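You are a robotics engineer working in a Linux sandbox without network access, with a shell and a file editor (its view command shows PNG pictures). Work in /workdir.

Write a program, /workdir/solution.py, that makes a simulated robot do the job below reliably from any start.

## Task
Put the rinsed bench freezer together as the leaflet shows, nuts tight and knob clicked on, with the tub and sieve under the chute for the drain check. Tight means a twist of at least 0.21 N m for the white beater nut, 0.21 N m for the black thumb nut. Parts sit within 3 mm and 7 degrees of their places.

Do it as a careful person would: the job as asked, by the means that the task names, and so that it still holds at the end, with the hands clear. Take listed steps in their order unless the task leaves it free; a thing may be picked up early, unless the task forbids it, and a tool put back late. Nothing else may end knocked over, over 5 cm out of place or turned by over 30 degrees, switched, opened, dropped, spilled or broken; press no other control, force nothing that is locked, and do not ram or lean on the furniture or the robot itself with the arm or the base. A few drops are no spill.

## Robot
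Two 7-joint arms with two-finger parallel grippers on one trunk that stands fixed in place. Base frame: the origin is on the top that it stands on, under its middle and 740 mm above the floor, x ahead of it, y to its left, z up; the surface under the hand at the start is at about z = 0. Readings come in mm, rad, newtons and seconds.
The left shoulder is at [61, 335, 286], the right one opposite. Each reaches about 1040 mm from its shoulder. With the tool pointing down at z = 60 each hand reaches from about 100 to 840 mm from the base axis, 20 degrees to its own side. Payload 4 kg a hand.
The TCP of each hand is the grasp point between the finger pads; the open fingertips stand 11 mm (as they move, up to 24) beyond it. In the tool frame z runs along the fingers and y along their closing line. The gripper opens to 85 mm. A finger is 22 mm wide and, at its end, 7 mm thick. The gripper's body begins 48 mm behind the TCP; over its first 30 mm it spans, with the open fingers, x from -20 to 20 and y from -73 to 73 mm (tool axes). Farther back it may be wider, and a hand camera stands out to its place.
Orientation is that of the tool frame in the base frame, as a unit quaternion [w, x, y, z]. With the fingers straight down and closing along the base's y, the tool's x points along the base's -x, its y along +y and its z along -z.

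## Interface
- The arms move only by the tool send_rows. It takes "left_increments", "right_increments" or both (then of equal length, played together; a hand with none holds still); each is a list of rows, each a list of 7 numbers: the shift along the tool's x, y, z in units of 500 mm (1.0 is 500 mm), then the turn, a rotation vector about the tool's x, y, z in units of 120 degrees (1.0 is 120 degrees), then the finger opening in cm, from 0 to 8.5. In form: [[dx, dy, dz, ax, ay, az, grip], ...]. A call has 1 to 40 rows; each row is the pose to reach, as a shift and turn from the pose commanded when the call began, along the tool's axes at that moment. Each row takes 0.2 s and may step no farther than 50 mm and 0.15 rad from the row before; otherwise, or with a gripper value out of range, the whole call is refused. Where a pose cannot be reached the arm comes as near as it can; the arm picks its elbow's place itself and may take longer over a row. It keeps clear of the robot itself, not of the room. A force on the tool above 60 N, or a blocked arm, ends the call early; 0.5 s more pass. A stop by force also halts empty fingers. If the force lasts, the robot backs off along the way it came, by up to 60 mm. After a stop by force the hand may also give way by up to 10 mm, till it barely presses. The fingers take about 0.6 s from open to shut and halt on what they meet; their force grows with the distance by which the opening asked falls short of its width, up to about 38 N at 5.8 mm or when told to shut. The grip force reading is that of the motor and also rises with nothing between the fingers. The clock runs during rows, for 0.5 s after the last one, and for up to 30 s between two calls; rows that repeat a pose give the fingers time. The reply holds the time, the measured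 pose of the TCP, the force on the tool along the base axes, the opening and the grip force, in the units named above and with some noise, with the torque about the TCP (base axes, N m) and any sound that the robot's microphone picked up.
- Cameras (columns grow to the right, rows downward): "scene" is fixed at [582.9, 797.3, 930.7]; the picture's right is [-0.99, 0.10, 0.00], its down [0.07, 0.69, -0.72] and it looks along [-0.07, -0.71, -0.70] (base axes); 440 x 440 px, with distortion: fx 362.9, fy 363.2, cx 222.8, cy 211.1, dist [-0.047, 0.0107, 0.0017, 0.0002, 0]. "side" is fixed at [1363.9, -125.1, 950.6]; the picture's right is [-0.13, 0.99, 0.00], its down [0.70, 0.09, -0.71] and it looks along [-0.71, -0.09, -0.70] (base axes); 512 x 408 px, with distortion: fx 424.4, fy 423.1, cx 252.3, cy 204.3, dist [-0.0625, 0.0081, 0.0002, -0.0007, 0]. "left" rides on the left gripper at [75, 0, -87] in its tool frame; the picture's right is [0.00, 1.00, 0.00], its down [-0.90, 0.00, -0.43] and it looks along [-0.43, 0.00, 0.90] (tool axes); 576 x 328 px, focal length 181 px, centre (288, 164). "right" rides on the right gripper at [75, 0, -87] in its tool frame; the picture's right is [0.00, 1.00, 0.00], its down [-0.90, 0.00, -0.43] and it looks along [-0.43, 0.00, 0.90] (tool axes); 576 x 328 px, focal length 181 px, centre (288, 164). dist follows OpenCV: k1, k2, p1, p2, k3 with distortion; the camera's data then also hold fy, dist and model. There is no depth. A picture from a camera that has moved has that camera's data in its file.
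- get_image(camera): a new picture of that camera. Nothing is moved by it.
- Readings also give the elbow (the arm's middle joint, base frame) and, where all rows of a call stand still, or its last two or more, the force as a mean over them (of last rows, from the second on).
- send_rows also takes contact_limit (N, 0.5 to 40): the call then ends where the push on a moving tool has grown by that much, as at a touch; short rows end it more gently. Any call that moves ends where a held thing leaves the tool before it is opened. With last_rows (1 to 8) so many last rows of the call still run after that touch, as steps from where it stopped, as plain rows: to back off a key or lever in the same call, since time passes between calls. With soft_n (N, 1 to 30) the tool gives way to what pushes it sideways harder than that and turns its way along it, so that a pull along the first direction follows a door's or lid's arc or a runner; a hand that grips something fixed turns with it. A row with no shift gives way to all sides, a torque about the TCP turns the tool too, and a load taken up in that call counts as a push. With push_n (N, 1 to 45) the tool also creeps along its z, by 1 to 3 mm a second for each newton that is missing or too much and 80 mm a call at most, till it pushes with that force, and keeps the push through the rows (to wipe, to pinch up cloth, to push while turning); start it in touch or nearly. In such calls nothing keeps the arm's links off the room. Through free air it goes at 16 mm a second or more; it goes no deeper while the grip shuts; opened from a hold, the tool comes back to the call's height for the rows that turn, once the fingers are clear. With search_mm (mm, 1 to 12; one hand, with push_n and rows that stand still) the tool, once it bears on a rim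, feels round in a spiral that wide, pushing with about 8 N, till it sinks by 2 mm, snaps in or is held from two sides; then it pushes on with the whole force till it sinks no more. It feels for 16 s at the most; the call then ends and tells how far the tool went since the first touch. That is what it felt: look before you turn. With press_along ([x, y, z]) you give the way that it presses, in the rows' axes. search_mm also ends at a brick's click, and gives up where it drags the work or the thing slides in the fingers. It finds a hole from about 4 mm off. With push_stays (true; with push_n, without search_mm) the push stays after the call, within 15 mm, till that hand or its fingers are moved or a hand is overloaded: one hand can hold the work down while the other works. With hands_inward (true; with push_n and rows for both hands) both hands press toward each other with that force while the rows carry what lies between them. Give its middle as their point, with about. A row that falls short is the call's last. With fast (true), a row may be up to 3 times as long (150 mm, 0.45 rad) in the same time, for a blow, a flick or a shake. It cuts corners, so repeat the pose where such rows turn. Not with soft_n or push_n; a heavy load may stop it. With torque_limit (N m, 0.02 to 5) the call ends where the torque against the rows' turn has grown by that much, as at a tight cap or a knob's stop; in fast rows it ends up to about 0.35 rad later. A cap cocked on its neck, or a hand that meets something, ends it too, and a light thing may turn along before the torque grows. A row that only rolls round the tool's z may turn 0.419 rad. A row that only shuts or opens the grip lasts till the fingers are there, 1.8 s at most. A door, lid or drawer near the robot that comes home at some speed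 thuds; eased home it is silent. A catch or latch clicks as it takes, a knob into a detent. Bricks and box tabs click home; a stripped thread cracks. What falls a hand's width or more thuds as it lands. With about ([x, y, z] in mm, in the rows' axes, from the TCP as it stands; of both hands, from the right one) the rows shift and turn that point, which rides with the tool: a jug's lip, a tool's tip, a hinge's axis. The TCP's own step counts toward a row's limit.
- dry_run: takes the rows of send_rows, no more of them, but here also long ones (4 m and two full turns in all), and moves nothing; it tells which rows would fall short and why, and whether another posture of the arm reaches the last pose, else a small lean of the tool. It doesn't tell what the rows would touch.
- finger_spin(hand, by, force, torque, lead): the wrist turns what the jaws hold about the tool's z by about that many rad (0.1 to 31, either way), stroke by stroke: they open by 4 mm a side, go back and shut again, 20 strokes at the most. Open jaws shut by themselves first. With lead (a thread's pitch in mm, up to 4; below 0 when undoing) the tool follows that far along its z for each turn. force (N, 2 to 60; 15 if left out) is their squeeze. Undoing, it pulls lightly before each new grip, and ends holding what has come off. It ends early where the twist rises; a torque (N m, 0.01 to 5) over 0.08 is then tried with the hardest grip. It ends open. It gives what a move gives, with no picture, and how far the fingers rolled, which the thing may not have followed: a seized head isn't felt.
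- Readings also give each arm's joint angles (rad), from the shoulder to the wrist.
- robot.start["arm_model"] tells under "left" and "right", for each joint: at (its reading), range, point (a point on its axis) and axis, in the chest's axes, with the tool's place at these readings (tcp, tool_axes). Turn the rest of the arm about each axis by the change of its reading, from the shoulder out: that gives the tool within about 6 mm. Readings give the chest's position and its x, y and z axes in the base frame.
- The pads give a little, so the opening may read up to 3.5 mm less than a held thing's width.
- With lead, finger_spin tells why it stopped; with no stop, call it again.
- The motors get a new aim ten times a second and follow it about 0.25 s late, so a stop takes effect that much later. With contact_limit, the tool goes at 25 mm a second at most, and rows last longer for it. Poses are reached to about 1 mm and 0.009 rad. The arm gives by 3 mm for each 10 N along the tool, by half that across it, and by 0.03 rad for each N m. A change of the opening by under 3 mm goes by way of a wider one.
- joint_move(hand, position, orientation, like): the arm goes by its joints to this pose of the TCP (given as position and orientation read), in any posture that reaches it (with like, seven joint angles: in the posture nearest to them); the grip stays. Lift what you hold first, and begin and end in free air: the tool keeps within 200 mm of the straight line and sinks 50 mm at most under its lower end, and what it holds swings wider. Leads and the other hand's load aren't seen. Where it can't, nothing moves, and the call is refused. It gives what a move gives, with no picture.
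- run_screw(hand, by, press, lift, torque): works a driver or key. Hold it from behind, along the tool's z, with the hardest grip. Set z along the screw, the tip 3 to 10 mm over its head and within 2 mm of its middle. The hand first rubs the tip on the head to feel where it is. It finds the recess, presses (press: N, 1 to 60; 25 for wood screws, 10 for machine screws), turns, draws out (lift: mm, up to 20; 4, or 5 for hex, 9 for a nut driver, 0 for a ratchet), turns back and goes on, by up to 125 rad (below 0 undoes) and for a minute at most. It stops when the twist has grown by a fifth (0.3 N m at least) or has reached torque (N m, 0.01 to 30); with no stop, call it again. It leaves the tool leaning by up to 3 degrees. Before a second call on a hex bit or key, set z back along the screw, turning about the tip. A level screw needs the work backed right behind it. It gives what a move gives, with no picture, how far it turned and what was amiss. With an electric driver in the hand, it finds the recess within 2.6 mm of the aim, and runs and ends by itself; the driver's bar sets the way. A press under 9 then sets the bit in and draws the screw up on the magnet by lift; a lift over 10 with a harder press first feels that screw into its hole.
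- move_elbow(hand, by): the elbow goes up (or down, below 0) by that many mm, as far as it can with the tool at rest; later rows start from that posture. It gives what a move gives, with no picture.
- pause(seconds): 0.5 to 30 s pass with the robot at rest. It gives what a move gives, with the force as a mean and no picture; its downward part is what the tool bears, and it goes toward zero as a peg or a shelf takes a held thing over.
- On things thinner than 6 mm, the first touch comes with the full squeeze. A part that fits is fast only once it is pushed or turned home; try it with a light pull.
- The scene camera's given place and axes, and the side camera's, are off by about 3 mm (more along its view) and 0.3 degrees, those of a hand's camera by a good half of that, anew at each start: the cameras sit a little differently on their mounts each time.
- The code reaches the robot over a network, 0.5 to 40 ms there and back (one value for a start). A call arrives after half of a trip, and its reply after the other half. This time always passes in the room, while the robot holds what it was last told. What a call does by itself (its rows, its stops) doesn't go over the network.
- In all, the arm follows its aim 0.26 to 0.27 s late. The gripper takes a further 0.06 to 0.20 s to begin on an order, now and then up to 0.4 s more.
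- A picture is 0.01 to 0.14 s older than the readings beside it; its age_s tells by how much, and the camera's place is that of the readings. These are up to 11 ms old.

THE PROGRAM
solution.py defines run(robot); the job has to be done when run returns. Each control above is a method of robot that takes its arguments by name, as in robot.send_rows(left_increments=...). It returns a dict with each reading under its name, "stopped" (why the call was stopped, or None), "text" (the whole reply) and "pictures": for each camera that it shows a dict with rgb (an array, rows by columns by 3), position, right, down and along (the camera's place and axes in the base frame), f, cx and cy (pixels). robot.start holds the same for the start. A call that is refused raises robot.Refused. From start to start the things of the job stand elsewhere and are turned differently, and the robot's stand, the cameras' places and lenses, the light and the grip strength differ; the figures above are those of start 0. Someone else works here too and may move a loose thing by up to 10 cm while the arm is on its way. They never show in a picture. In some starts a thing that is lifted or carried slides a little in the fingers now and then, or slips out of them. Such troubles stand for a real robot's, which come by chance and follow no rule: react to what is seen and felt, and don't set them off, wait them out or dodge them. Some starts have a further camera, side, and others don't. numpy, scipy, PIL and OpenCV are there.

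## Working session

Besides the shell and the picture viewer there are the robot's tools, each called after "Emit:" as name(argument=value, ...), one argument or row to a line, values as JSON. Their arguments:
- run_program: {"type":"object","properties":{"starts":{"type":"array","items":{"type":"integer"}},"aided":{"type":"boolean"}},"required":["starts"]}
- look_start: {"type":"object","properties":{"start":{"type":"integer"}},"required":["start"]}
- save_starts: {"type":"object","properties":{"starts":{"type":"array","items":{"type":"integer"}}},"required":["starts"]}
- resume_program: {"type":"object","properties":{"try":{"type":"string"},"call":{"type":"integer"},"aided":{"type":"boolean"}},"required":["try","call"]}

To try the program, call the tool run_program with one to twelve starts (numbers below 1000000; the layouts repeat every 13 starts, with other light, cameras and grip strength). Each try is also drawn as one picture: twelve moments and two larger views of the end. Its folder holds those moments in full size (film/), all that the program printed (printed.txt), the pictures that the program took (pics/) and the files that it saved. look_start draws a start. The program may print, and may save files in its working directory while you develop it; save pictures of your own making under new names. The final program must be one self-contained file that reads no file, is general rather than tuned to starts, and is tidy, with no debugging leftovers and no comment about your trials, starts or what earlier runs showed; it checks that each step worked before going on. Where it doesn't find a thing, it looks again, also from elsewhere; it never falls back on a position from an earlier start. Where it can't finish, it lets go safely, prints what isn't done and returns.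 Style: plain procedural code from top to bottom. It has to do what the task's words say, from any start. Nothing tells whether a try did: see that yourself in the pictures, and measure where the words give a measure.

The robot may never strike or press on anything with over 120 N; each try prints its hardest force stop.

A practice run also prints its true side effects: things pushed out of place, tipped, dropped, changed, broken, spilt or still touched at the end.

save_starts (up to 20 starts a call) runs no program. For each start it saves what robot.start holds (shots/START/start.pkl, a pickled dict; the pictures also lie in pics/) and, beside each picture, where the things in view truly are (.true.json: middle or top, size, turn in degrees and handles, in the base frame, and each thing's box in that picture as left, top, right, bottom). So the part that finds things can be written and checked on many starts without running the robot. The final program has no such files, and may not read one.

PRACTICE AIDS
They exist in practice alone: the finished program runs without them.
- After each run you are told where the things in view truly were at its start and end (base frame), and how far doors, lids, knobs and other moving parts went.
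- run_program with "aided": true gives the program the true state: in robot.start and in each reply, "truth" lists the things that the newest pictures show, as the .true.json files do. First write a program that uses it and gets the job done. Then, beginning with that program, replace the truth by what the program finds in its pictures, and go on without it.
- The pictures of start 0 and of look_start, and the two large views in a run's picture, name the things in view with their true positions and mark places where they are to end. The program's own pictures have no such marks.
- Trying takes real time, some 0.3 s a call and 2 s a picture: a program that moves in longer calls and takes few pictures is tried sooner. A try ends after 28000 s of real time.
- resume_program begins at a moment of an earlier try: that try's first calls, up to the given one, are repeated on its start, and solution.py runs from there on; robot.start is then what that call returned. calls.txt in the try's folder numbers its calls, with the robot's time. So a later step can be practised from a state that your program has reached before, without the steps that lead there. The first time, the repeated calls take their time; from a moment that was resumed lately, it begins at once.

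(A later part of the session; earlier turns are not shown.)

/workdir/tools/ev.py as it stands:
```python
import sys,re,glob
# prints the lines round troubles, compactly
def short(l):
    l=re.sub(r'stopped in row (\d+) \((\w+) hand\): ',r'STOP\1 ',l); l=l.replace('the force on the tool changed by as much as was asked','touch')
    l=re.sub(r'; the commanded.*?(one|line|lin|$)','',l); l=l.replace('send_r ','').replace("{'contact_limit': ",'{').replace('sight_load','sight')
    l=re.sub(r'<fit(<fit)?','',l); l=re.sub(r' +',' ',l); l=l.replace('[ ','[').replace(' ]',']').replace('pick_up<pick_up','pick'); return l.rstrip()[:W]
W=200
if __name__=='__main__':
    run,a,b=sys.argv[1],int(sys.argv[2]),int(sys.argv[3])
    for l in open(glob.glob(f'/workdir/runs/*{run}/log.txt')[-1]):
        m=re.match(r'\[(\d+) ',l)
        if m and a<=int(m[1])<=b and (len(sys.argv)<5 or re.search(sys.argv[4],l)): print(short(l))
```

```bash
cd /workdir; python3 tools/ev.py 024_start34 443 620
```

```text
[443 1467s] . travel<look_closely<locate r [516.2 13.3 100.8] w 26.7 F [-0.1 0.2 -0.6]
[444 1468s] . arrive<look_closely<locate r {6} [517.8 12.2 100.1] w 26.7 F [-0.4 0.6 0.4]
[446 1469s] FIT tub settle<locate<pick_up [0.5 0.4 0. 0. 0. -0.] 0.73 TRUE-est [-1.4 -0. 0.4] tilt 0
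[447 1471s] . travel<pick r [602.8 19.1 96.8] w 26.7 F [0.5 0.2 -0.7]
[448 1473s] . arrive<pick r {6} [601.5 16.2 60.1] w 26.7 F [0.5 0.1 1.]
[449 1474s] . set_fingers<pick r [601.5 16.6 61.] w 5.5 F [-0.2 1.4 2.4]
[450 1477s] . arrive<pick r {12} [600.6 16.3 89.5] w 5.1 F [-0.1 0.3 -0.8] load [223.2 305.5 27.9] t1
[451 1479s] . travel<carry<insert r [545.1 -294.3 112.] w 5.1 F [0. 1.3 -1.2] load [190.6 0.4 50.5] t1
[453 1480s] FIT tub carry<insert<install [-0.9 -0.3 1.6 -1.3 0.1 -0.1] 0.7 TRUE-est [-1. -1.7 -0.6] tilt 3
[454 1482s] . arrive<carry<insert r {6} [547.4 -295.5 80.6] w 5.1 F [0.5 -0.5 -0.3] load [191.6 0.1 19.6] t0
[455 1483s] . insert<install r {5} [547.5 -295.6 81.] w 5.1 F [-0.2 0.1 -0.5] load [191.7 0. 20.] t0
[456 1485s] . insert<install r {3} [549.1 -296.2 74.1] w 5.1 F [-0.6 0.3 0.8] load [193.3 -1.1 12.7] t0 STOP5 touch
[457 1502s] . press<insert<install r {'push_n': 8, 'search_mm': 3} [547.2 -294.8 67.4] w 5.1 F [-0.3 -1.8 10.2] load [192. 2.1 7.4] t1 the right tool went since the first touch: [-1.6, 1.3, -2.2]
[458 1503s] . set_fingers<let_go<install r [546.8 -294.6 67.4] w 14.1 F [0. 0.8 0.]
[459 1505s] . rise<let_go<install r {10} [545.9 -293.4 83.2] w 14.1 F [-0.8 0. 0.1]
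[460 1506s] . inspect<install r [546.3 -293.9 113.1] w 14.1 F [-0.1 -0.4 -0.1]
[462 1506s] FIT tub inspect<install [0. -0.1 1. -0.3 -0.2 -0.] 0.74 TRUE-est [-1.1 0.1 0.5] tilt 0
[462 1506s] STATE 462 tub
[462 1506s] PICK sieve right lean 0 rolls 54 73 open 35.6 22.6 [399.7 -63.9 0.] -> [548.1 -250.1 35.]
[463 1511s] . travel<look_closely<locate r [402.9 -55.2 81.4] w 36.0 F [0.2 -0.3 0.4]
[464 1511s] . arrive<look_closely<locate r {6} [404. -54.2 83.8] w 36.0 F [1.1 0. 0.5]
[466 1512s] FIT sieve settle<locate<pick_up [0.1 0.5 0. -0. -0. -0.6] 0.7 TRUE-est [-1.2 0.3 0.5] tilt 0 yaw 0
[467 1513s] . travel<pick r [391.3 2.1 75.6] w 36.0 F [0.5 0.3 0.2]
[468 1515s] . arrive<pick r {6} [387.5 1.5 46.6] w 36.0 F [0.2 0.4 0.1]
[469 1516s] . set_fingers<pick r [387.6 1.5 46.7] w 13.8 F [-0.8 0.2 0.3]
[470 1518s] . arrive<pick r {12} [387.5 0.8 76.9] w 13.8 F [0.3 1.3 -0.3] load [41.4 185.8 30.1] t0
[471 1520s] . travel<carry<insert r [448.7 -48.9 231.] w 0.0 F [-0.1 -0.8 -0.1] load [99.6 135.9 183.9] t0 STOP7 the held thing left the tool
[471 1520s] PRINT Trying again: the right hand was stopped on its way: STOP7 the held thing left the tool
[471 1520s] PRINT Also: the sieve has slipped out of the fingers
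[472 1521s] . set_fingers<recover r [447.3 -46.9 231.3] w 21.8 F [-0.4 0.1 0.7]
[473 1523s] . recover r {10} [447.3 -46.5 261.8] w 21.8 F [0.4 -0.5 -0.4]
[474 1526s] . travel<look_round<seek r [482.8 -99.1 269.7] w 21.8 F [0. 0.1 -0.2]
[477 1528s] . travel<look_round<seek r [331.7 -107. 270.7] w 21.8 F [-0.3 -0.6 0.4]
[480 1531s] . travel<look_round<seek r [396.9 -223. 271.3] w 21.8 F [0.3 0.5 -0.1]
[482 1532s] FOUND sieve None
[482 1532s] STOCK [('sieve', None), ('chute', [472, 15, 94, 0])]
[483 1539s] . travel<look_over_table<seek r [300.6 -633.7 331.5] w 21.8 F [0.1 0.1 -0.1]
[486 1542s] . travel<look_over_table<seek r [474.1 -660.9 330.8] w 21.8 F [0.2 0.2 0.1]
[489 1546s] . travel<look_over_table<seek r [502. -448.2 330.3] w 21.8 F [-0.7 -0.1 0.]
[492 1549s] . travel<look_over_table<seek r [295.6 -438.8 327.8] w 21.8 F [0.1 -0.1 -0.3]
[495 1554s] . travel<look_over_table<seek r [554.8 -257.8 329.9] w 21.8 F [-1.2 0. -0.6]
[498 1558s] . travel<look_over_table<seek r [256.8 -79.2 330.3] w 21.8 F [-0.1 0.1 0.4]
[501 1562s] . travel<look_over_table<seek r [495.3 -67.2 328.5] w 21.8 F [-1.4 -0.2 -0.1]
[504 1567s] . travel<park<travel r [386.2 -593.2 338.7] w 21.8 F [-0.1 0.3 -0.3]
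[505 1570s] . travel<look_over_table<seek l [469.4 215.1 329.9] w 17.5 F [0.2 -0.1 -0.4]
[508 1572s] . travel<look_over_table<seek l [287.5 203.8 329.9] w 17.5 F [0.3 -0.4 -0.7]
[511 1576s] . travel<look_over_table<seek l [117.4 -60.9 329.5] w 17.5 F [0. -0.7 -0.3]
[513 1577s] FOUND sieve [372. 48.6 0. -0. 0. 93.6] TRUE-est [0.2 -1. -2.5] tilt 16 yaw 0
[513 1577s] STOCK [('leaflet', [217, -607, 5, 0]), ('rack', [577, -526, 90, 0]), ('sieve', [372, 49, 94, 0]), ('chute', [472, 15, 94, 0])]
[513 1577s] PICK sieve right lean 0 rolls 38 73 open 35.6 22.6 [372. 48.6 0.] -> [548.1 -250.1 35.]
[514 1593s] . travel<park<travel l [388.8 589.7 338.8] w 17.5 F [0.4 0. 0.6]
[515 1598s] . travel<look_closely<locate r [375. 8.9 79.5] w 36.0 F [0.8 -0.4 0.]
[516 1600s] . arrive<look_closely<locate r {6} [376.3 8.8 82.9] w 36.0 F [0.7 -0.1 -0.4]
[518 1601s] FIT sieve settle<locate<pick_up [1.7 1. 0. 0. -0. -0.5] 0.35 TRUE-est [-1.5 -2.1 -2.5] tilt 16 yaw 1
[518 1601s] PRINT Trying again: the sieve is not where it was
[519 1602s] . set_fingers<recover r [376.4 8.8 83.] w 43.8 F [0.3 0.2 0.3]
[520 1604s] . recover r {10} [376.8 8.6 111.9] w 43.8 F [-0.1 -0.8 -0.2]
[521 1609s] . travel<park<travel r [389.7 -590.3 342.9] w 43.8 F [-0.1 -0.5 0.2]
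[522 1614s] . travel<look_round<seek l [394.9 30.4 272.7] w 17.5 F [0.7 0.2 -0.3]
[525 1616s] . travel<look_round<seek l [339.5 165.9 271.6] w 17.5 F [-0.2 0.8 -0.9]
[528 1619s] . travel<look_round<seek l [250.9 68. 268.2] w 17.5 F [-1.1 1.1 0.3]
[530 1620s] FOUND sieve [371.7 48.5 0. -0. 0. 91.7] TRUE-est [-0.6 -1. -2.5] tilt 16 yaw 2
[530 1620s] STOCK [('sieve', [372, 49, 92, 0]), ('chute', [472, 16, 93, 0])]
[530 1620s] PICK sieve right lean 0 rolls 37 73 open 35.6 22.6 [371.7 48.5 0.] -> [548.1 -250.1 35.]
[531 1628s] . travel<park<travel l [389.6 589.5 340.5] w 17.5 F [-0.6 -1.1 1.3]
[532 1633s] . travel<look_closely<locate r [375.8 11.5 84.6] w 36.0 F [0.2 0.1 -0.1]
[533 1634s] . arrive<look_closely<locate r {6} [373.6 7.5 82.3] w 36.0 F [-0.2 -0.2 -0.4]
[535 1635s] FIT sieve settle<locate<pick_up [0.6 0.9 0. 0. -0. 1.2] 0.34 TRUE-est [-1.2 -1.9 -2.5] tilt 16 yaw 1
[535 1635s] PRINT Trying again: the sieve is not where it was
[536 1636s] . set_fingers<recover r [373.4 7.4 82.] w 44.1 F [-0.3 0.3 -0.6]
[537 1639s] . recover r {10} [373.4 7.3 112.3] w 44.1 F [-0.2 -0.2 0.4]
[538 1644s] . travel<park<travel r [387.9 -588.2 340.5] w 44.1 F [0.1 0.7 0.3]
[539 1649s] . travel<look_round<seek l [397.9 27.9 264.9] w 17.5 F [-0.3 0.3 0.]
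[542 1652s] . travel<look_round<seek l [337.9 165.9 269.5] w 17.5 F [-0.2 -0.1 0.3]
[545 1655s] . travel<look_round<seek l [250.2 69.1 270.3] w 17.5 F [0.3 -0.1 0.8]
[547 1656s] FOUND sieve [372.4 48.5 0. -0. 0. 92.4] TRUE-est [-0.9 -1. -2.5] tilt 16 yaw 2
[547 1656s] STOCK [('sieve', [372, 48, 92, 0]), ('chute', [472, 16, 94, 0])]
[547 1656s] PICK sieve right lean 0 rolls 37 73 open 35.6 22.6 [372.4 48.5 0.] -> [548.1 -250.1 35.]
[548 1663s] . travel<park<travel l [392.9 590.3 339.8] w 17.5 F [-0.5 0.8 -0.2]
[549 1668s] . travel<look_closely<locate r [372.9 5. 79.5] w 35.9 F [-0.8 -0.1 -0.4]
[550 1669s] . arrive<look_closely<locate r {6} [376.2 8.1 83.5] w 35.9 F [0.8 0.4 0.]
[552 1670s] FIT sieve settle<locate<pick_up [0.5 0.9 0. 0. -0. 0.6] 0.36 TRUE-est [-1.4 -1.8 -2.5] tilt 16 yaw 1
[553 1671s] . travel<pick r [371.4 115.3 75.3] w 35.9 F [0.1 -0.1 -0.8]
[554 1673s] . arrive<pick r {6} [370.5 115.1 46.9] w 35.9 F [0.6 0.7 0.2]
[555 1674s] . set_fingers<pick r [369.6 115.7 46.6] w 14.2 F [-0.4 -0.9 0.2]
[556 1676s] . arrive<pick r {12} [370.5 116.1 76.3] w 14.2 F [0.1 0. 0.] load [17.7 299.9 29.5] t0
[557 1679s] . travel<carry<insert r [550. -183.7 122.6] w 14.2 F [0.2 -0.4 0.5] load [194.2 -0. 76.] t0
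[559 1680s] FIT sieve carry<insert<install [3. 0.2 -1.2 0. -6.4 0.1] 0.5 TRUE-est [0.1 -1.4 -2.3] tilt 16 yaw -0
[560 1682s] . arrive<carry<insert r {6} [547.2 -188.5 112.6] w 14.2 F [0.9 -1.1 -1.2] load [191.1 -0.4 67.8] t0
[561 1682s] . insert<install r {5} [547.8 -187.5 111.2] w 14.2 F [-0.5 0.3 0.1] load [191.7 0.6 66.4] t0
[562 1684s] . insert<install r {3} [548.3 -189. 101.7] w 14.2 F [0.2 0. -1.7] load [192.4 -0.7 56.5] t0
[563 1685s] . insert<install r {5} [549. -188. 89.8] w 14.2 F [-0.6 0.4 0.5] load [193.5 0.1 44.9] t0 STOP1 touch
[564 1696s] . press<insert<install r {'push_n': 8, 'search_mm': 3} [541.8 -186.3 64.2] w 14.2 F [-1. -0.2 0.7] load [185.7 -1. 23.5] t4 STOP2 it sank and bears again, or is held from two sides the rig
[565 1698s] . rise<insert<install r {10} [541.2 -186.1 107.4] w 14.2 F [1.4 -0.6 -0.1] load [185. -0.8 66.6] t4
[566 1699s] . insert<install r {5} [545.9 -188.3 111.6] w 14.2 F [0.2 -0.3 -1.3] load [190.1 -0.2 66.8] t0
[567 1701s] . insert<install r {3} [547. -187.9 100.7] w 14.2 F [0.5 0.1 -0.4] load [191.1 0.2 55.9] t0
[568 1702s] . insert<install r {5} [546.3 -187.7 74.6] w 14.2 F [0.1 -0.1 -0.8] load [190.2 0.5 29.6] t0
[569 1703s] . set_fingers<let_go<install r [546.2 -187.8 74.6] w 22.6 F [0.7 -0.5 0.2]
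[570 1705s] . rise<let_go<install r {10} [546. -188.8 93.8] w 22.6 F [0.3 -0.5 0.1]
[571 1706s] . inspect<install r [545.7 -188.7 123.1] w 22.6 F [0. 0.4 0.5]
[573 1707s] FIT sieve inspect<install [-3.5 2.3 0.8 -0.4 -0.7 1.4] 0.5 TRUE-est [-5.1 -21.4 -1.5] tilt 15 yaw 0
[574 1709s] . travel<look_closely<inspect r [546.6 -289.9 166.6] w 22.6 F [-0.2 -0.1 -0.4]
[575 1710s] . arrive<look_closely<inspect r {6} [548.6 -290.8 167.2] w 22.6 F [0.6 -0.2 -0.3]
[577 1711s] FIT sieve inspect<install [-3. 1.7 0.9 -0.3 -0.2 1.8] 0.39 TRUE-est [-5.1 -21.4 -1.5] tilt 15 yaw 0
[577 1711s] FIT sieve inspect<install [-9. 3.7 -6.7 -0.1 0.3 0.1] 0.45 TRUE-est [-5.1 -21.4 -1.5] tilt 15 yaw 0
[577 1711s] PRINT Trying again: the sieve sits beside its place
[578 1712s] . set_fingers<recover r [548.6 -290.7 167.3] w 30.8 F [-1.1 0.3 -0.8]
[579 1714s] . recover r {10} [548.5 -290. 198.5] w 30.8 F [-0.1 0.9 -0.3]
[579 1714s] PICK sieve right lean 0 rolls 74 73 open 35.6 22.6 [544.4 -259.1 28.3] -> [548.1 -250.1 35.]
[580 1716s] . travel<look_closely<locate r [545.1 -298.7 161.7] w 36.2 F [0.2 0.1 -0.2]
[581 1717s] . arrive<look_closely<locate r {6} [544.3 -299.4 137.4] w 35.4 F [0. -0.3 -0.8]
[583 1718s] FIT sieve settle<locate<pick_up [-0.7 -9.1 -0. 0. -0. -0.6] 0.4 TRUE-est [-0.6 -3.4 5.3] tilt 15 yaw 1
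[584 1720s] . travel<pick r [544. -203.3 162.4] w 35.8 F [-0.1 0.5 0.1]
[585 1724s] . arrive<pick r {6} [542.1 -202.6 71.8] w 35.8 F [-1.1 -0.4 -0.1]
[586 1725s] . set_fingers<pick r [542. -202.5 71.7] w 13.9 F [0.4 -0.6 0.1]
[587 1727s] . arrive<pick r {12} [541.9 -202. 101.9] w 13.9 F [-0.5 -0.4 -0.9] load [185.2 -17.8 58.9] t1
[588 1729s] . travel<carry<insert r [549.9 -182.6 122.2] w 13.9 F [-0.3 -0.1 -0.9] load [193.6 1.9 78.7] t0
[590 1730s] FIT sieve carry<insert<install [-1. 0.6 2.9 0.1 -7.9 0.7] 0.69 TRUE-est [0.2 -2.6 5.1] tilt 15 yaw 0
[591 1731s] . arrive<carry<insert r {6} [546.9 -185.6 114.4] w 13.9 F [0. -0.3 -0.5] load [191.1 0.5 67.9] t0
[592 1732s] . insert<install r {5} [547.9 -187.5 112.9] w 13.9 F [-0.8 0. -0.4] load [192.6 -1.4 66.4] t0
[593 1734s] . insert<install r {3} [548.9 -186. 103.9] w 13.9 F [-0.9 1. 0.] load [193.1 0.1 57.4] t0
[594 1735s] . insert<install r {5} [547.7 -185.8 77.7] w 13.9 F [-1.7 0.5 3.9] load [192.4 0.2 31.4] t0
[595 1737s] . set_fingers<let_go<install r [547.7 -185.8 77.7] w 23.1 F [-0.7 0.1 -0.2]
[596 1738s] . rise<let_go<install r {10} [546.6 -185.9 95.9] w 23.1 F [0.4 0.8 0.]
[597 1739s] . inspect<install r [546.1 -186.8 124.9] w 23.1 F [-0.9 0.5 0.9]
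[599 1740s] FIT sieve inspect<install [-1. -2.2 1. 0.4 -0.3 1.1] 0.67 TRUE-est [0.9 -2.4 0.5] tilt 5 yaw 1
[599 1740s] STATE 599 sieve
[599 1740s] PICK chute right lean 20 rolls -30 -8 open 68 55 [472.2 15.6 0.] -> [503.6 -250.1 71.]
[600 1744s] . travel<look_closely<locate r [418.4 11.5 99.1] w 68.0 F [-0.3 0.3 0.1]
[601 1745s] . arrive<look_closely<locate r {6} [417.8 10.3 98.7] w 68.0 F [-0.2 0.4 -0.4]
[603 1746s] FIT chute settle<locate<pick_up [0.1 0.1 0. 0. -0. -0.1] 0.76 TRUE-est [-1.3 0.3 0.1] tilt 0 yaw 0
[604 1748s] . travel<pick r [480.9 15.1 64.5] w 68.0 F [-0.2 -0.1 -0.3]
[605 1750s] . arrive<pick r {6} [482.1 17. 33.2] w 68.0 F [0.9 -0.4 0.]
[606 1751s] . set_fingers<pick r [481.9 16.7 33.7] w 45.9 F [0.8 -0.7 -0.3]
[607 1753s] . arrive<pick r {12} [481.5 16.6 63.5] w 45.9 F [-0.3 0.8 -1.6] load [115.7 266. 29.8] t0
[608 1756s] . travel<carry<insert r [535. -250.9 150.2] w 45.9 F [0.2 0.1 -0.9] load [169.2 -0.7 116.5] t0
[610 1757s] FIT chute carry<insert<install [-0.6 -0. 0.6 0. -1.8 -0.3] 0.89 TRUE-est [-1.4 0.5 -0.1] tilt 0 yaw 0
[611 1758s] . arrive<carry<insert r {6} [535.3 -249.9 129.8] w 45.9 F [0.6 0.6 -1.] load [169. 0.3 96.3] t0
[612 1760s] . insert<install r {5} [512.8 -249.3 126.5] w 45.9 F [0. 0.5 -2.3] load [146.4 0.8 93.] t0
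[613 1761s] . insert<install r {3} [514.5 -250. 123.5] w 45.9 F [-1.8 1.7 0.4] load [148.1 0.1 90.] t0 STOP5 touch
[614 1764s] . press<insert<install r {'push_n': 8, 'search_mm': 3} [513.7 -250.1 105.3] w 45.9 F [0.2 0.4 -0.6] load [147. -0. 71.9] t1 STOP2 it sank and bears again, or is held from two sides the rig
[615 1765s] . set_fingers<let_go<install r [513.7 -250.1 105.2] w 55.0 F [0.5 -0.6 -0.2]
[616 1767s] . rise<let_go<install r {10} [513.8 -250.1 125.4] w 55.0 F [0.1 -0.1 0.3]
[617 1768s] . inspect<install r [514.3 -250. 155.3] w 55.0 F [-0.3 0.6 0.1]
[619 1769s] FIT chute inspect<install [-0.5 -0.5 1.6 0.7 1.1 0.1] 0.67 TRUE-est [-1.6 0.1 1.2] tilt 3 yaw 0
[619 1769s] STATE 619 chute
[619 1769s] PRINT The freezer is put together.
[620 1773s] . travel<park<run r [388.6 -588.6 339.3] w 55.0 F [-0.6 1.1 -0.5]
```

```bash
cd /workdir; python3 tools/ev.py 024_start34 108 186; cat tools/meta.py
```

```text
[108 215s] . travel<look_closely<locate r [466.4 -399.7 103.9] w 49.0 F [0.2 0.7 0.2]
[109 216s] . arrive<look_closely<locate r {6} [468.6 -399.6 103.7] w 49.0 F [-0.1 0.9 0.4]
[111 217s] FIT beater settle<locate<pick_up [-0.3 0.1 0. -0. 0. -0.1] 0.79 TRUE-est [-0.6 0.3 -0.] tilt 0 yaw -0
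[112 218s] . travel<pick r [478.6 -416.8 134.9] w 49.0 F [0.5 0.4 -0.2]
[113 222s] . arrive<pick r {6} [477.2 -415.4 56.9] w 49.0 F [0.8 -0.4 0.]
[114 223s] . set_fingers<pick r [477.1 -415.4 57.] w 26.9 F [0.5 -0.4 -0.7]
[115 225s] . arrive<pick r {12} [477.6 -416.1 87.1] w 26.9 F [0.6 0.3 -2.9] load [120.9 -164.6 30.1] t0
[116 231s] . travel<carry<insert r [355.2 -250.2 241.1] w 26.9 F [-0.9 -0.5 -3.] load [-0.9 -1.8 184.1] t0
[118 232s] FIT beater carry<insert<install [0.4 0.7 6.6 -0.2 -0.1 0.3] 0.66 TRUE-est [-0. 0. -6.5] tilt 0 yaw 0
[119 233s] . arrive<carry<insert r {6} [355.3 -248.8 225.8] w 26.9 F [0.2 0.2 -2.3] load [-0.1 0. 168.7] t0
[120 234s] . insert<install r {5} [355.7 -249.2 223.3] w 26.9 F [-0.1 0.6 -2.2] load [0.3 -0.4 166.2] t0
[121 235s] . insert<install r {3} [355.3 -248.2 216.7] w 26.9 F [-0.2 -0.5 -1.8] load [-0.1 0.6 159.6] t0
[122 238s] . insert<install r {5} [355.4 -248. 161.5] w 26.9 F [0.7 1. -3.3] load [-0. 0.8 104.4] t0 STOP2 touch
[123 244s] . press<insert<install r {'push_n': 8, 'search_mm': 3} [354.4 -248.4 161.5] w 26.9 F [0.8 0.2 -2.8] load [-0.3 0.6 104.4] t1 STOP2 it sank and bears again, or is held from two sides the rig
[124 245s] . insert<install r {5} [354.4 -248.3 161.6] w 26.9 F [1.1 0.7 -2.2] load [-0.2 0.7 104.5] t1 STOP1 touch
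[125 263s] . press<insert<install r {'push_n': 8, 'search_mm': 3} [354.5 -247.2 161.6] w 26.9 F [1.2 0.4 4.7] load [-0.7 1.2 104.5] t0 the right tool went since the first touch: [0.0, 0.9, -0.1]
[126 264s] . insert<install r {5} [354.5 -247.6 161.7] w 26.9 F [3.5 0.9 -2.6] load [-0.4 0.9 104.6] t1 STOP1 touch
[127 266s] . rise<insert<install r {10} [354.6 -249.3 223.4] w 26.9 F [-0.6 0.7 -2.4] load [-0.9 -0.8 166.3] t0
[128 267s] . insert<install r {5} [356.7 -248.7 223.6] w 26.9 F [0.2 -0.1 -3.2] load [1.3 -0. 166.5] t0
[129 269s] . insert<install r {3} [355.8 -247.9 216.3] w 26.9 F [0. -0.7 -2.4] load [0.4 0.8 159.2] t0
[130 270s] . insert<install r {5} [355.9 -248.2 199.8] w 26.9 F [-2.9 0. -1.4] load [0.2 0.5 142.7] t0 STOP1 touch
[131 275s] . press<insert<install r {'push_n': 8, 'search_mm': 3} [354.6 -247.2 161.5] w 26.9 F [0.6 0.7 -1.8] load [0.1 0.9 104.5] t1 STOP2 it sank and bears again, or is held from two sides the righ
[132 276s] . insert<install r {5} [354.5 -247.2 161.5] w 26.9 F [-0.7 -0.2 -1.1] load [-0. 0.9 104.5] t1 STOP1 touch
[133 288s] . press<insert<install r {'push_n': 8, 'search_mm': 3} [354.6 -247.3 161.4] w 26.9 F [0.6 -0.6 -2.6] load [-0.8 1.3 104.3] t0 STOP2 it sank and bears again, or is held from two sides the ri
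[134 289s] . insert<install r {5} [354.6 -247.4 161.4] w 26.9 F [0.8 0.3 -2.7] load [-0.8 1.2 104.3] t0 STOP1 touch
[135 292s] . rise<insert<install r {10} [354.8 -247.3 224.2] w 26.9 F [0. -0.1 -2.8] load [-0.6 1.3 167.1] t0
[136 293s] . insert<install r {5} [353.8 -248.7 223.8] w 26.9 F [-0.1 -0.8 -2.3] load [-1.5 -0. 166.7] t0
[137 295s] . insert<install r {3} [353.7 -248.6 215.] w 26.9 F [1. -0.5 -2.5] load [-2.1 0.3 157.9] t0
[138 298s] . insert<install r {5} [354.6 -247.8 161.5] w 26.9 F [1.4 0.4 -2.3] load [-0.7 1.2 104.4] t0 STOP2 touch
[139 315s] . press<insert<install r {'push_n': 8, 'search_mm': 3} [354.7 -247.8 161.5] w 26.9 F [0.8 -0.8 -2.6] load [-0.6 1. 104.4] t0 the right tool went since the first touch: [0.0, 0.0, 0.1]
[140 316s] . insert<install r {5} [355. -247. 161.6] w 26.9 F [-0.8 0.7 -1.2] load [-0.4 1.7 104.5] t0 STOP1 touch
[141 333s] . press<insert<install r {'push_n': 8, 'search_mm': 3} [354.6 -246.9 161.5] w 26.9 F [2. 1.4 6.1] load [-0.6 1.4 104.4] t1 the right tool went since the first touch: [-0.4, 0.1, 0.0]
[142 334s] . insert<install r {5} [354.5 -247.7 161.4] w 26.9 F [1.5 0.4 -3.2] load [-0.6 0.6 104.3] t1 STOP1 touch
[143 337s] . rise<insert<install r {10} [354.3 -249.5 223.7] w 26.9 F [0.1 -0.2 -2.5] load [-1.5 -1.3 166.6] t1
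[144 338s] . insert<install r {5} [355. -250.7 224.1] w 26.9 F [-0.5 0.2 -2.8] load [-0.5 -2.1 167.] t0
[145 339s] . insert<install r {3} [355.1 -248.6 215.2] w 26.9 F [0.4 1.1 -2.8] load [-0.2 0.5 158.1] t0
[146 342s] . insert<install r {5} [354.5 -248. 174.] w 26.9 F [-0.4 1.2 -2.9] load [-0.7 1.1 116.9] t0 STOP2 touch
[147 351s] . press<insert<install r {'push_n': 8, 'search_mm': 3} [354.3 -247.6 161.5] w 26.9 F [0.7 -0.1 -2.2] load [-0.3 1. 104.5] t1 STOP2 it sank and bears again, or is held from two sides the rig
[148 352s] . insert<install r {5} [354.3 -247.6 161.5] w 26.9 F [0.7 0.4 -2.9] load [-0.3 1. 104.5] t1 STOP1 touch
[149 369s] . press<insert<install r {'push_n': 8, 'search_mm': 3} [354.8 -247.3 161.4] w 26.9 F [1. -1.2 3.7] load [-1. 1.7 104.3] t0 the right tool went since the first touch: [0.4, 0.2, 0.0]
[150 370s] . insert<install r {5} [354.8 -247.6 161.4] w 26.9 F [0.6 -0.3 -1.8] load [-0.9 1.5 104.3] t0 STOP1 touch
[151 373s] . rise<insert<install r {10} [354.2 -248. 225.8] w 26.9 F [0.4 -0.9 -3.] load [-2.1 1.3 168.7] t1
[152 374s] . insert<install r {5} [354.4 -247.3 222.9] w 26.9 F [0.2 -1.4 -3.] load [-1.1 1.4 165.8] t0
[153 375s] . insert<install r {3} [356.3 -247. 214.5] w 26.9 F [-0.3 0.5 -2.3] load [0.8 1.7 157.4] t0
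[154 378s] . insert<install r {5} [355.7 -247.1 161.3] w 26.9 F [-0.5 -0.7 -2.1] load [0.3 1.6 104.2] t0 STOP2 touch
[155 384s] . press<insert<install r {'push_n': 8, 'search_mm': 3} [354.4 -248.3 161.6] w 26.9 F [0.4 -0.4 -1.8] load [0. 1.1 104.5] t1 STOP2 it sank and bears again, or is held from two sides the righ
[156 385s] . insert<install r {5} [354.3 -248.3 161.6] w 26.9 F [0.8 0.5 -1.2] load [-0.1 1.1 104.5] t1 STOP1 touch
[157 402s] . press<insert<install r {'push_n': 8, 'search_mm': 3} [355.7 -247.1 161.3] w 26.9 F [-0.4 -0.9 -2.2] load [-0.4 1.2 104.2] t1 STOP2 it sank and bears again, or is held from two sides the r
[158 403s] . insert<install r {5} [355.8 -247.1 161.3] w 26.9 F [0.3 0.5 -2.] load [-0.3 1.4 104.2] t1 STOP1 touch
[159 406s] . rise<insert<install r {10} [355.2 -247.9 224.2] w 26.9 F [0.2 1.1 -3.2] load [-0.9 0.6 167.1] t1
[159 406s] PRINT Trying again: the beater does not go in
[160 411s] . travel<carry<set_down r [476.9 -414.4 231.3] w 26.9 F [0.1 -0.3 -2.9] load [120.1 -163.6 174.2] t0
[162 412s] FIT beater carry<set_down<recover [0.7 -1.2 5.6 -0.4 0.4 -0.2] 0.71 TRUE-est [-0. 1.8 -6.3] tilt 0 yaw -0
[163 419s] . arrive<carry<set_down r {6} [475.1 -415.5 70.8] w 26.9 F [0. 0. -2.9] load [119.2 -164.4 13.6] t0
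[164 421s] . set_down<recover r {4} [474.7 -414.1 63.9] w 26.9 F [-0.2 0. -1.9] load [118.6 -163.5 6.7] t0 STOP6 touch
[165 422s] . set_fingers<let_go<set_down r [474.8 -414.1 64.1] w 32.9 F [0.2 0.3 0.9]
[166 423s] . rise<let_go<set_down r {10} [474.5 -413.5 82.1] w 32.9 F [0.1 0.6 -0.6]
[166 423s] PICK beater right lean 10 rolls -46 65 open 48.8 35.8 [474.7 -413.6 0.] -> [356.1 -250. 98.]
[167 424s] . travel<look_closely<locate r [466.8 -398.2 101.5] w 49.2 F [0.3 0.3 0.8]
[168 425s] . arrive<look_closely<locate r {6} [467.5 -399.5 104.] w 49.6 F [1.1 0. -0.2]
[170 426s] FIT beater settle<locate<pick_up [-0.5 1.4 0. -0. 0. -0.5] 0.8 TRUE-est [-0.2 0.2 -0.] tilt 0 yaw 0
[171 427s] . travel<pick r [476.4 -415. 132.1] w 49.5 F [-0.8 -0.4 -0.8]
[172 431s] . arrive<pick r {6} [474.1 -414. 58.3] w 49.5 F [-0.8 -0.4 -0.2]
[173 433s] . set_fingers<pick r [474.2 -413.8 58.4] w 26.9 F [0.7 0.7 1.3]
[174 434s] . arrive<pick r {12} [475. -413.7 89.] w 26.9 F [0. -0.4 -2.3] load [118.4 -162.3 30.6] t0
[175 440s] . travel<carry<insert r [356.4 -250.6 242.4] w 26.9 F [0.5 -0.3 -2.1] load [0.3 -2. 184.] t0
[177 441s] FIT beater carry<insert<install [-1. 0.8 0.6 -0.3 -0.5 -0.1] 0.68 TRUE-est [0.3 -0.7 -0.1] tilt 0 yaw 0
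[178 442s] . arrive<carry<insert r {6} [355.4 -247.8 226.4] w 26.9 F [-1. -0.1 -3.4] load [0.1 -0.2 168.2] t0
[179 443s] . insert<install r {5} [355.5 -247.8 225.] w 26.9 F [0.4 0.1 -3.] load [0.2 -0.2 166.8] t0
[180 445s] . insert<install r {3} [355.2 -247.2 215.9] w 26.9 F [-0.9 0.5 -2.2] load [-0.1 0.4 157.7] t0
[181 448s] . insert<install r {5} [354.6 -247.6 156.2] w 26.9 F [1. -0.2 -2.7] load [-0.6 0.1 98.] t0 STOP2 touch
[182 449s] . set_fingers<let_go<install r [354.7 -247.6 157.3] w 36.1 F [1.2 -0.2 0.5]
[183 450s] . rise<let_go<install r {10} [355.4 -245.7 176.6] w 36.1 F [-0.4 1.2 -0.6]
[184 451s] . inspect<install r [354.4 -246. 230.3] w 36.1 F [-0.3 0.2 0.4]
[186 452s] FIT beater inspect<install [-0.5 -0.4 0.5 -0.4 0.2 -0.] 0.73 TRUE-est [-1.1 1. 0.] tilt 0 yaw 0
[186 452s] STATE 186 beater
[186 452s] PICK scraper 1 right lean 0 rolls -59 83 open 34 18 [576.1 -642.2 8.] -> [356.1 -298.3 101.5]
import sys; sys.path.insert(0,'/workdir/tools')
from lib import *
from PIL import Image
def metas(run):
    return pickle.load(open(glob.glob(f'/workdir/runs/*{run}/meta.pkl')[-1],'rb'))
PICS={}
def mview(run,m):
    d=glob.glob(f'/workdir/runs/*{run}')[-1]
    if d not in PICS: PICS[d]=[(f,json.load(open(f))) for f in glob.glob(d+'/pics/*.json') if 'true' not in f]
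    eye=m['view']['pose'][:3,3]
    c=[(norm(np.array(j['position'])-eye)+norm(np.array(j['right'])-m['view']['pose'][:3,0])*100,f) for f,j in PICS[d] if f.endswith(m['hand']+'.json')]
    if 'pic' in m: f=m['pic']
    else:
        order=sorted((f for f,j in PICS[d] if '000_' not in f),key=lambda f:int(os.path.basename(f).split('_')[0])); f=order[[x['n'] for x in metas(run) if x['hand'] in HANDS].index(m['n'])]
    rgb=np.array(Image.open(f[:-5]+'.png').convert('RGB'))
    v={k:x for k,x in m['view'].items() if k!='colours'}
    v['image']=cv2.GaussianBlur(np.float32(rgb),(0,0),0.5); v['free']=np.ones(rgb.shape[:2],np.uint8)
    for prism in hand_shape(m['width'])[:10]:
        corners = project(v, apply(m['tool'], hull_points([prism], 100)))
        cv2.fillConvexPoly(v['free'], cv2.convexHull(corners.clip(-3000, 3000).round().astype(np.int32)), 0)
    v['free'] = cv2.erode(v['free'], np.ones((5, 5), np.uint8), borderValue=0)
    return v
def at_call(run,n):
    m=[m for m in metas(run) if m['n']==n][0]; places.clear(); places.update(m['places']); return m,mview(run,m)
def show(ims,cols=3,name='m'):
    h=max(i.shape[0] for i in ims); w=max(i.shape[1] for i in ims); rows=(len(ims)+cols-1)//cols
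    out=np.zeros((rows*h,min(cols,len(ims))*w,3),np.uint8)
    for k,i in enumerate(ims): out[k//cols*h:k//cols*h+i.shape[0],k%cols*w:k%cols*w+i.shape[1]]=i
    Image.fromarray(out).save(f'/workdir/view/{name}.png')
def plain(v,gamma=.75): return (255*(v['image'].clip(0,255)/255.)**gamma).astype(np.uint8)
def true_pose(m,name,near):
    T=[t for t in m['truth'] or [] if NAMES.get(t['name'])==kind_of(name)]
    if not T: return None
    return min(T,key=lambda t:norm(np.array(t['centre'])-near[:3,3]))
```

```bash
cd /workdir; for f in runs/*/log.txt; do grep -H "held thing left" $f | grep -v PRINT | sed 's/log.txt//; s/send_r//; s/stopped in.*//' | tr -s ' ' | cut -c1-190; done; echo; grep -c . runs/*/printed.txt | wc -l; grep -H "slipped" runs/*/printed.txt | cut -c1-150
```

```text
runs/015_start10/:[68 137s] . pick_up<pick_up<fit r [ 319.6 -483.5 59.4] w 0.0 F [ 0.5 -0.2 -0.3] load [ -37.6 -161.3 31.2] t0 
runs/015_start10/:[82 154s] . pick_up<pick_up<fit r [ 318.5 -483.2 60.2] w 0.0 F [-0.5 -0.2 0.5] load [ -36.9 -161.1 30.9] t0 
runs/015_start10/:[96 172s] . pick_up<pick_up<fit r [ 318. -486.6 59.4] w 0.0 F [ 0.3 -0.6 -0.6] load [ -36.9 -164.4 30.2] t0 
runs/015_start10/:[124 206s] . pick_up<pick_up<fit r [ 314.4 -484.2 60.3] w 0.1 F [-0.1 0.2 -0.7] load [ -40.8 -162.2 30.3] t0 
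runs/015_start10/:[138 223s] . pick_up<pick_up<fit r [ 314.7 -484.5 61.7] w 0.0 F [0.3 0.4 0. ] load [ -40.4 -162.4 31.5] t0 
runs/015_start10/:[152 240s] . pick_up<pick_up<fit r [ 315. -485. 58.6] w 0.0 F [0. 0.3 0. ] load [ -41.2 -162.8 30.2] t0 
runs/015_start12/:[69 141s] . travel<carry<insert r [ 318. -487.6 118.7] w 0.1 F [ 0.1 -0.2 0. ] load [ 1.4 -175.3 90.6] t1 
runs/015_start18/:[131 221s] . travel<carry<insert r [ 441.5 -349.3 248.7] w 0.1 F [-0.1 -0.4 0.8] load [ 86. -99.2 193.1] t0 
runs/015_start18/:[223 359s] . travel<carry<insert r [ 480.6 -527.9 124. ] w 0.1 F [1.8 0.9 1.6] load [ 110.9 -311.6 92.7] t0 
runs/015_start18/:[246 392s] . travel<carry<insert r [ 404.9 -419.2 240.7] w 0.2 F [-0.2 0. 0.3] load [ 59.7 -204.4 210.4] t0 
runs/015_start18/:[280 437s] . travel<carry<insert r [ 412. -105.7 238.1] w 0.2 F [0. 0.8 0.5] load [ 56.2 144.5 209.8] t1 
runs/015_start8/:[117 206s] . travel<carry<insert r [ 472.7 -405.3 233.9] w 0.0 F [ 0.5 -1. 0.3] load [ 115.5 -152.3 175.6] t1 
runs/015_start9/:[116 207s] . travel<carry<insert r [ 463.9 -365.5 241. ] w 0.0 F [-0.3 0.4 -0.5] load [ 112. -115.2 184.6] t0 
runs/015_start9/:[208 345s] . travel<carry<insert r [ 443.2 -596.7 160.3] w 0.1 F [1.2 1.8 1.3] load [ 106.4 -313.8 129.5] t0 
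runs/015_start9/:[349 551s] . travel<carry<insert r [ 550.2 -409.2 212.6] w 0.0 F [-0.2 1.8 0.5] load [ 195. -158.8 111.6] t0 
runs/016_start10/:[69 111s] . pick_up<pick_up<run r [ 319.5 -483.2 60.6] w 0.2 F [-0.4 -0.2 0. ] load [ -35.9 -161.1 32.2] t0 
runs/016_start10/:[83 128s] . pick_up<pick_up<run r [ 326.2 -481. 59.9] w 0.1 F [ 0.2 0.2 -0.2] load [ -38.6 -159.6 31.1] t1 
runs/016_start10/:[97 145s] . pick_up<pick_up<run r [ 322. -484. 59.5] w 0.0 F [0. 0. 0.] load [ -37. -162. 29.9] t0 
runs/017_start10/:[69 110s] . pick_up<pick_up<run r [ 319.1 -484.5 58.5] w 0.1 F [0.6 0.5 1.8] load [ -36.6 -162.4 31.3] t0 
runs/017_start10/:[83 128s] . pick_up<pick_up<run r [ 327.1 -480.7 58.2] w 0.1 F [ 0.2 -0.4 0.1] load [ -37.2 -159.1 30.8] t0 
runs/017_start10/:[97 145s] . pick_up<pick_up<run r [ 317.9 -484.7 57.2] w 0.0 F [ 0.5 0. -0.4] load [ -36.9 -162.6 29.8] t0 
runs/017_start10/:[111 163s] . pick_up<pick_up<run r [ 325. -482.1 56.7] w 0.1 F [-0.7 -0.1 -0.3] load [ -39.2 -160.6 31.3] t0 
runs/017_start10/:[125 180s] . pick_up<pick_up<run r [ 314.7 -483.1 57.2] w 0.0 F [0.8 0.9 0.3] load [ -40.4 -161. 30.1] t0 
runs/017_start10/:[153 215s] . pick_up<pick_up<run r [ 321.2 -483.6 55.3] w 0.2 F [ 0. -0.8 0.2] load [ -39.7 -161.9 29.9] t1 
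runs/018_start10/:[99 136s] . run<<module><_run_code r [ 320.6 -482.8 54.4] w 0.0 F [0.6 0.2 0.2] 
runs/024_start34/:[471 1520s] . travel<carry<insert r [448.7 -48.9 231. ] w 0.0 F [-0.1 -0.8 -0.1] load [ 99.6 135.9 183.9] t0 
runs/024_start39/:[382 1228s] . travel<carry<insert r [474.4 -85.3 237.2] w 0.1 F [0.3 0.6 0.2] load [120.5 4.6 208. ] t0 
runs/024_start40/:[209 585s] . travel<carry<insert r [ 389.7 -726.3 127.3] w 0.0 F [-0.3 0.3 -0.5] load [ 69.1 -488. 98.1] t1 
runs/024_start40/:[428 1309s] . travel<carry<insert r [ 482.8 -265.2 265.8] w 0.0 F [-0.1 -0.7 0.1] load [127.6 -15.2 164.7] t0 
runs/024_start43/:[204 592s] . travel<carry<insert r [ 609.2 -299.9 157.9] w 0.0 F [0.8 2.4 3.4] load [ 77.5 -327.8 129.5] t0 

50
runs/015_start10/printed.txt:Trying again: the gasket has slipped out of the fingers
runs/015_start10/printed.txt:Trying again: the gasket has slipped out of the fingers
runs/015_start10/printed.txt:Trying again: the gasket has slipped out of the fingers
runs/015_start10/printed.txt:Trying again: the gasket has slipped out of the fingers
runs/015_start10/printed.txt:Trying again: the gasket has slipped out of the fingers
runs/015_start10/printed.txt:Trying again: the gasket has slipped out of the fingers
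runs/015_start10/printed.txt:Trying again: the gasket has slipped out of the fingers
runs/015_start12/printed.txt:Also: the gasket has slipped out of the fingers
runs/015_start12/printed.txt:Also: the gasket has slipped out of the fingers
runs/015_start14/printed.txt:Trying again: the sieve has slipped out of the fingers
runs/015_start18/printed.txt:Also: the beater has slipped out of the fingers
runs/015_start18/printed.txt:Also: the lid has slipped out of the fingers
runs/015_start18/printed.txt:Also: the lid has slipped out of the fingers
runs/015_start18/printed.txt:Also: the black nut 1 has slipped out of the fingers
runs/015_start6/printed.txt:Also: the gasket has slipped out of the fingers
runs/015_start8/printed.txt:Also: the beater has slipped out of the fingers
runs/015_start9/printed.txt:Also: the beater has slipped out of the fingers
runs/015_start9/printed.txt:Also: the lid has slipped out of the fingers
runs/015_start9/printed.txt:Also: the gate has slipped out of the fingers
runs/016_start10/printed.txt:4 0 the gasket has slipped out of the fingers 8.8
runs/016_start10/printed.txt:4 7.5 the gasket has slipped out of the fingers 6.9
runs/016_start10/printed.txt:4 3.7 the gasket has slipped out of the fingers 8.3
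runs/017_start10/printed.txt:3 0 the gasket has slipped out of the fingers 8.8 29.9
runs/017_start10/printed.txt:3 7.5 the gasket has slipped out of the fingers 7.3 29.7
runs/017_start10/printed.txt:2 0 the gasket has slipped out of the fingers 8.7 29.3
runs/017_start10/printed.txt:2 7.5 the gasket has slipped out of the fingers 7.5 29.4
runs/017_start10/printed.txt:1 0 the gasket has slipped out of the fingers 8.6 30.2
runs/017_start10/printed.txt:1 7.5 the gasket has slipped out of the fingers 7.1 29.5
runs/017_start10/printed.txt:1 3.7 the gasket has slipped out of the fingers 8.0 29.9
runs/024_start34/printed.txt:Also: the sieve has slipped out of the fingers
runs/024_start39/printed.txt:Also: the knob has slipped out of the fingers
runs/024_start40/printed.txt:Also: the lid has slipped out of the fingers
runs/024_start40/printed.txt:Also: the gate has slipped out of the fingers
runs/024_start43/printed.txt:Also: the lid has slipped out of the fingers
```

```bash
cd /workdir; for s in 33 35 36 37 38 39 40 41 42 43 44; do echo "== $s"; grep PRINT runs/024_start$s/log.txt | cut -c1-130 | sed 's/PRINT//; s/Trying again/T/' | head -14; done
```

```text
== 33
[455 1399s]  The freezer is put together.
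== 35
[197 554s]  The right arm keeps its posture: it found no way there; nothing moved
[279 667s]  T: the lid does not go in
[575 1677s]  The freezer is put together.
== 36
[468 1358s]  The freezer is put together.
== 37
[205 574s]  T: the lid is not where it was
[539 1506s]  The freezer is put together.
== 38
[171 317s]  T: the fingers met something on their way to the white nut
[309 1166s]  T: the left hand does not get to [ 323. -248.  264.]
[501 1462s]  The freezer is put together.
== 39
[382 1228s]  T: the right hand was stopped on its way: stopped in row 17 (right hand): the held thing left the too
[382 1228s]  Also: the knob has slipped out of the fingers
[459 1358s]  Stopped: the knob is not to be seen. Not done: knob, pan, tub, sieve, chute
== 40
[209 585s]  T: the right hand was stopped on its way: stopped in row 3 (right hand): the held thing left the tool;
[209 585s]  Also: the lid has slipped out of the fingers
[303 838s]  T: the fingers did not shut on the black nut 2 as they should
[428 1309s]  T: the right hand was stopped on its way: stopped in row 25 (right hand): the held thing left the too
[428 1309s]  Also: the gate has slipped out of the fingers
[439 1322s]  Stopped: no grip gets the gate out from where it lies. Not done: gate, knob, pan, tub, sieve, chute
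== 41
[414 1336s]  T: the fingers did not shut on the sieve as they should
[432 1367s]  T: the fingers did not shut on the sieve as they should
[450 1398s]  T: the fingers did not shut on the sieve as they should
[468 1426s]  T: the fingers did not shut on the sieve as they should
[533 1534s]  The freezer is put together.
== 42
[434 1403s]  T: the fingers did not shut on the sieve as they should
[452 1430s]  T: the fingers did not shut on the sieve as they should
[470 1459s]  T: the fingers did not shut on the sieve as they should
[488 1485s]  T: the fingers did not shut on the sieve as they should
[506 1512s]  T: the fingers did not shut on the sieve as they should
[524 1540s]  T: the fingers did not shut on the sieve as they should
[542 1567s]  T: the fingers did not shut on the sieve as they should
[560 1595s]  T: the fingers did not shut on the sieve as they should
[578 1622s]  T: the fingers did not shut on the sieve as they should
[596 1650s]  T: the fingers did not shut on the sieve as they should
[614 1676s]  T: the fingers did not shut on the sieve as they should
[632 1705s]  T: the fingers did not shut on the sieve as they should
[650 1732s]  T: the fingers did not shut on the sieve as they should
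[668 1759s]  T: the fingers did not shut on the sieve as they should
== 43
[204 592s]  T: the right hand was stopped on its way: stopped in row 7 (right hand): the held thing left the tool;
[204 592s]  Also: the lid has slipped out of the fingers
[260 670s]  T: the left hand does not get to [ 16. 207.  72.]
[262 672s]  Also: the left hand does not get to [197. 135. 508.]
[264 674s]  Also: the left hand does not get to [198. 135. 509.]
[266 676s]  Also: the left hand does not get to [199. 134. 511.]
[268 677s]  Also: the left hand does not get to [199. 134. 512.]
[275 685s]  T: the left hand does not get to [ 20. 206.  72.]
[277 686s]  Also: the left hand does not get to [188. 130. 512.]
[279 688s]  Also: the left hand does not get to [188. 129. 512.]
[281 690s]  Also: the left hand does not get to [188. 128. 513.]
[283 692s]  Also: the left hand does not get to [189. 128. 514.]
[290 700s]  T: the left hand does not get to [  7. 208.  71.]
[292 701s]  Also: the left hand does not get to [190. 125. 515.]
== 44
[459 1497s]  The left arm keeps its posture: it found no way there; nothing moved
[460 1498s]  T: the left hand does not get to [ 109. -127.   47.]
[485 1540s]  T: the left hand does not get to [ 103. -120.   47.]
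[514 1605s]  T: the right hand does not get to [  54. -193.   94.]
[516 1607s]  Also: the right hand does not get to [ 210. -153.  519.]
[518 1608s]  Also: the right hand does not get to [ 210. -152.  520.]
[520 1610s]  Also: the right hand does not get to [ 210. -152.  521.]
[522 1612s]  Also: the right hand does not get to [ 210. -152.  522.]
[529 1618s]  T: the right hand does not get to [  22. -179.  134.]
[531 1620s]  Also: the right hand does not get to [ 216. -150.  530.]
[533 1622s]  Also: the right hand does not get to [ 216. -148.  531.]
[535 1623s]  Also: the right hand does not get to [ 216. -148.  532.]
[537 1624s]  Also: the right hand does not get to [ 217. -149.  533.]
[544 1631s]  T: the right hand does not get to [  22. -179.  134.]
```

```bash
cd /workdir; ls runs/015_start18 runs/015_start18/film | head -40; ls runs/024_start40/pics | tail -5; cat runs/024_start40/pics/$(ls runs/024_start40/pics | grep true | tail -1) | head -30; cat tools/lib.py
```

```text
runs/015_start18:
calls.txt
film
film.png
log.txt
meta.pkl
pics
printed.txt
solution.py
state_102.pkl
state_121.pkl
state_155.pkl
state_174.pkl
state_194.pkl
state_213.pkl
state_270.pkl
state_304.pkl
state_323.pkl
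state_342.pkl
state_361.pkl
state_380.pkl
state_400.pkl
state_420.pkl
state_440.pkl
state_459.pkl
state_478.pkl
state_525.pkl
state_58.pkl

runs/015_start18/film:
00_0s.png
01_29s.png
02_62s.png
03_88s.png
04_153s.png
05_191s.png
06_253s.png
07_315s.png
08_395s.png
09_490s.png
482_right.png
485_right.json
485_right.png
488_right.json
488_right.png
import sys,time,pickle,glob,json,os
sys.path.insert(0,'/workdir/tools')
for _f in sorted(glob.glob('/workdir/src/[0-8]*.py')): exec(compile(open(_f).read(),_f,'exec'))
np.set_printoptions(suppress=True,precision=2,linewidth=160)
from geo import grid
def overlay(view,name,pose,size=360,r=None,gamma=.75):
    E=edges_seen(view,name,pose);c=project(view,apply(pose,hull_points(shape_of(name),20)))
    mid=(c.max(0)+c.min(0))/2;r=r or (c.max(0)-c.min(0)).max()/2+8
    s=size/(2*r);A=np.array([[s,0,size/2-s*mid[0]],[0,s,size/2-s*mid[1]]])
    im=cv2.warpAffine(view['image'],A,(size,size),flags=cv2.INTER_CUBIC).clip(0,255);im=(255*(im/255.)**gamma).astype(np.uint8)
    for p in project(view,apply(pose,E[:,:3]))@A[:,:2].T+A[:,2]:
        if np.abs(p).max()<1e4: cv2.circle(im,(int(p[0]*16),int(p[1]*16)),16,(255,0,255),-1,cv2.LINE_AA,4)
    return im
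PAL={'green':(0,110,0),'blue':(0,0,255),'red':(255,0,0),'orange':(255,140,0),'yellow':(255,255,0),'black':(110,0,110),'steel':(120,120,120),'white':(135,135,135)}
def classes(v):
    return (sum(m[...,None]*np.array(PAL[k]) for k,m in colours_of(v).items()).clip(0,255)*(0.3+0.7*v['free'][...,None])).astype(np.uint8)
def loads(n, run='009'):
    S=pickle.load(open(f'/workdir/runs/{run}_start{n}/survey.pkl','rb'))
    for v in S['table']+S['close']: v['image']=v['image'].astype(np.float32); v.pop('colours',None)
    return S
def mosaic(views,z,corner,shape,size):
    rows, columns = np.mgrid[:shape[0], :shape[1]]
    points = np.dstack([corner[0] + size * rows, corner[1] + size * columns, z + 0 * rows])
    best=np.zeros(shape); out=np.zeros(shape+(3,),np.float32)
    for v in views:
        eye=v['pose'][:3,3]; px=project(v,points); w=sample(v['free'],px,cv2.INTER_NEAREST)*(eye[2]-z)/norm(points-eye,axis=2)
        out[w>best]=sample(v['image'],px,cv2.INTER_CUBIC)[w>best]; best=np.maximum(best,w)
    return (255*(out.clip(0,255)/255)**.8).astype(np.uint8)
NAMES = {'shaft seal': 'seal', 'lid gasket': 'gasket', 'small beater': 'beater', 'barrel lid': 'lid', 'feed hopper': 'hopper', 'finger guard': 'guard', 'hopper cover': 'cover', 'outlet gate': 'gate', 'drip pan': 'pan', 'drain tub': 'tub', 'small sieve': 'sieve', 'outlet chute': 'chute', 'white beater nut': 'white nut', 'black thumb nut': 'black nut', 'scraper': 'scraper', 'red knob': 'knob'}
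def truth_of(n):
    out={}; seen=set()
    for f in [f for m in range(n%13,33,13) for f in glob.glob(f'/workdir/shots/{m}/pics/*.true.json') if m==n]:
        for t in json.load(open(f))['things']:
            key=(t['name'],tuple(t['centre']))
            k=NAMES.get(t['name'])
            if key in seen: continue
            seen.add(key)
            if k is None: continue
            P = at(*t['centre'][:2], 8 if k in ('scraper', 'gate') else 0, t['yaw'])
            if k == 'sieve': P = P @ at(-34.5)
            if k in ('scraper', 'black nut'): k += ' 2' if k + ' 1' in out else ' 1'
            out[k] = P
    if 'gate' in out: out['rack'] = raised(out['gate'], -8)
    return outcat: runs/024_start40/pics/: Is a directory
```

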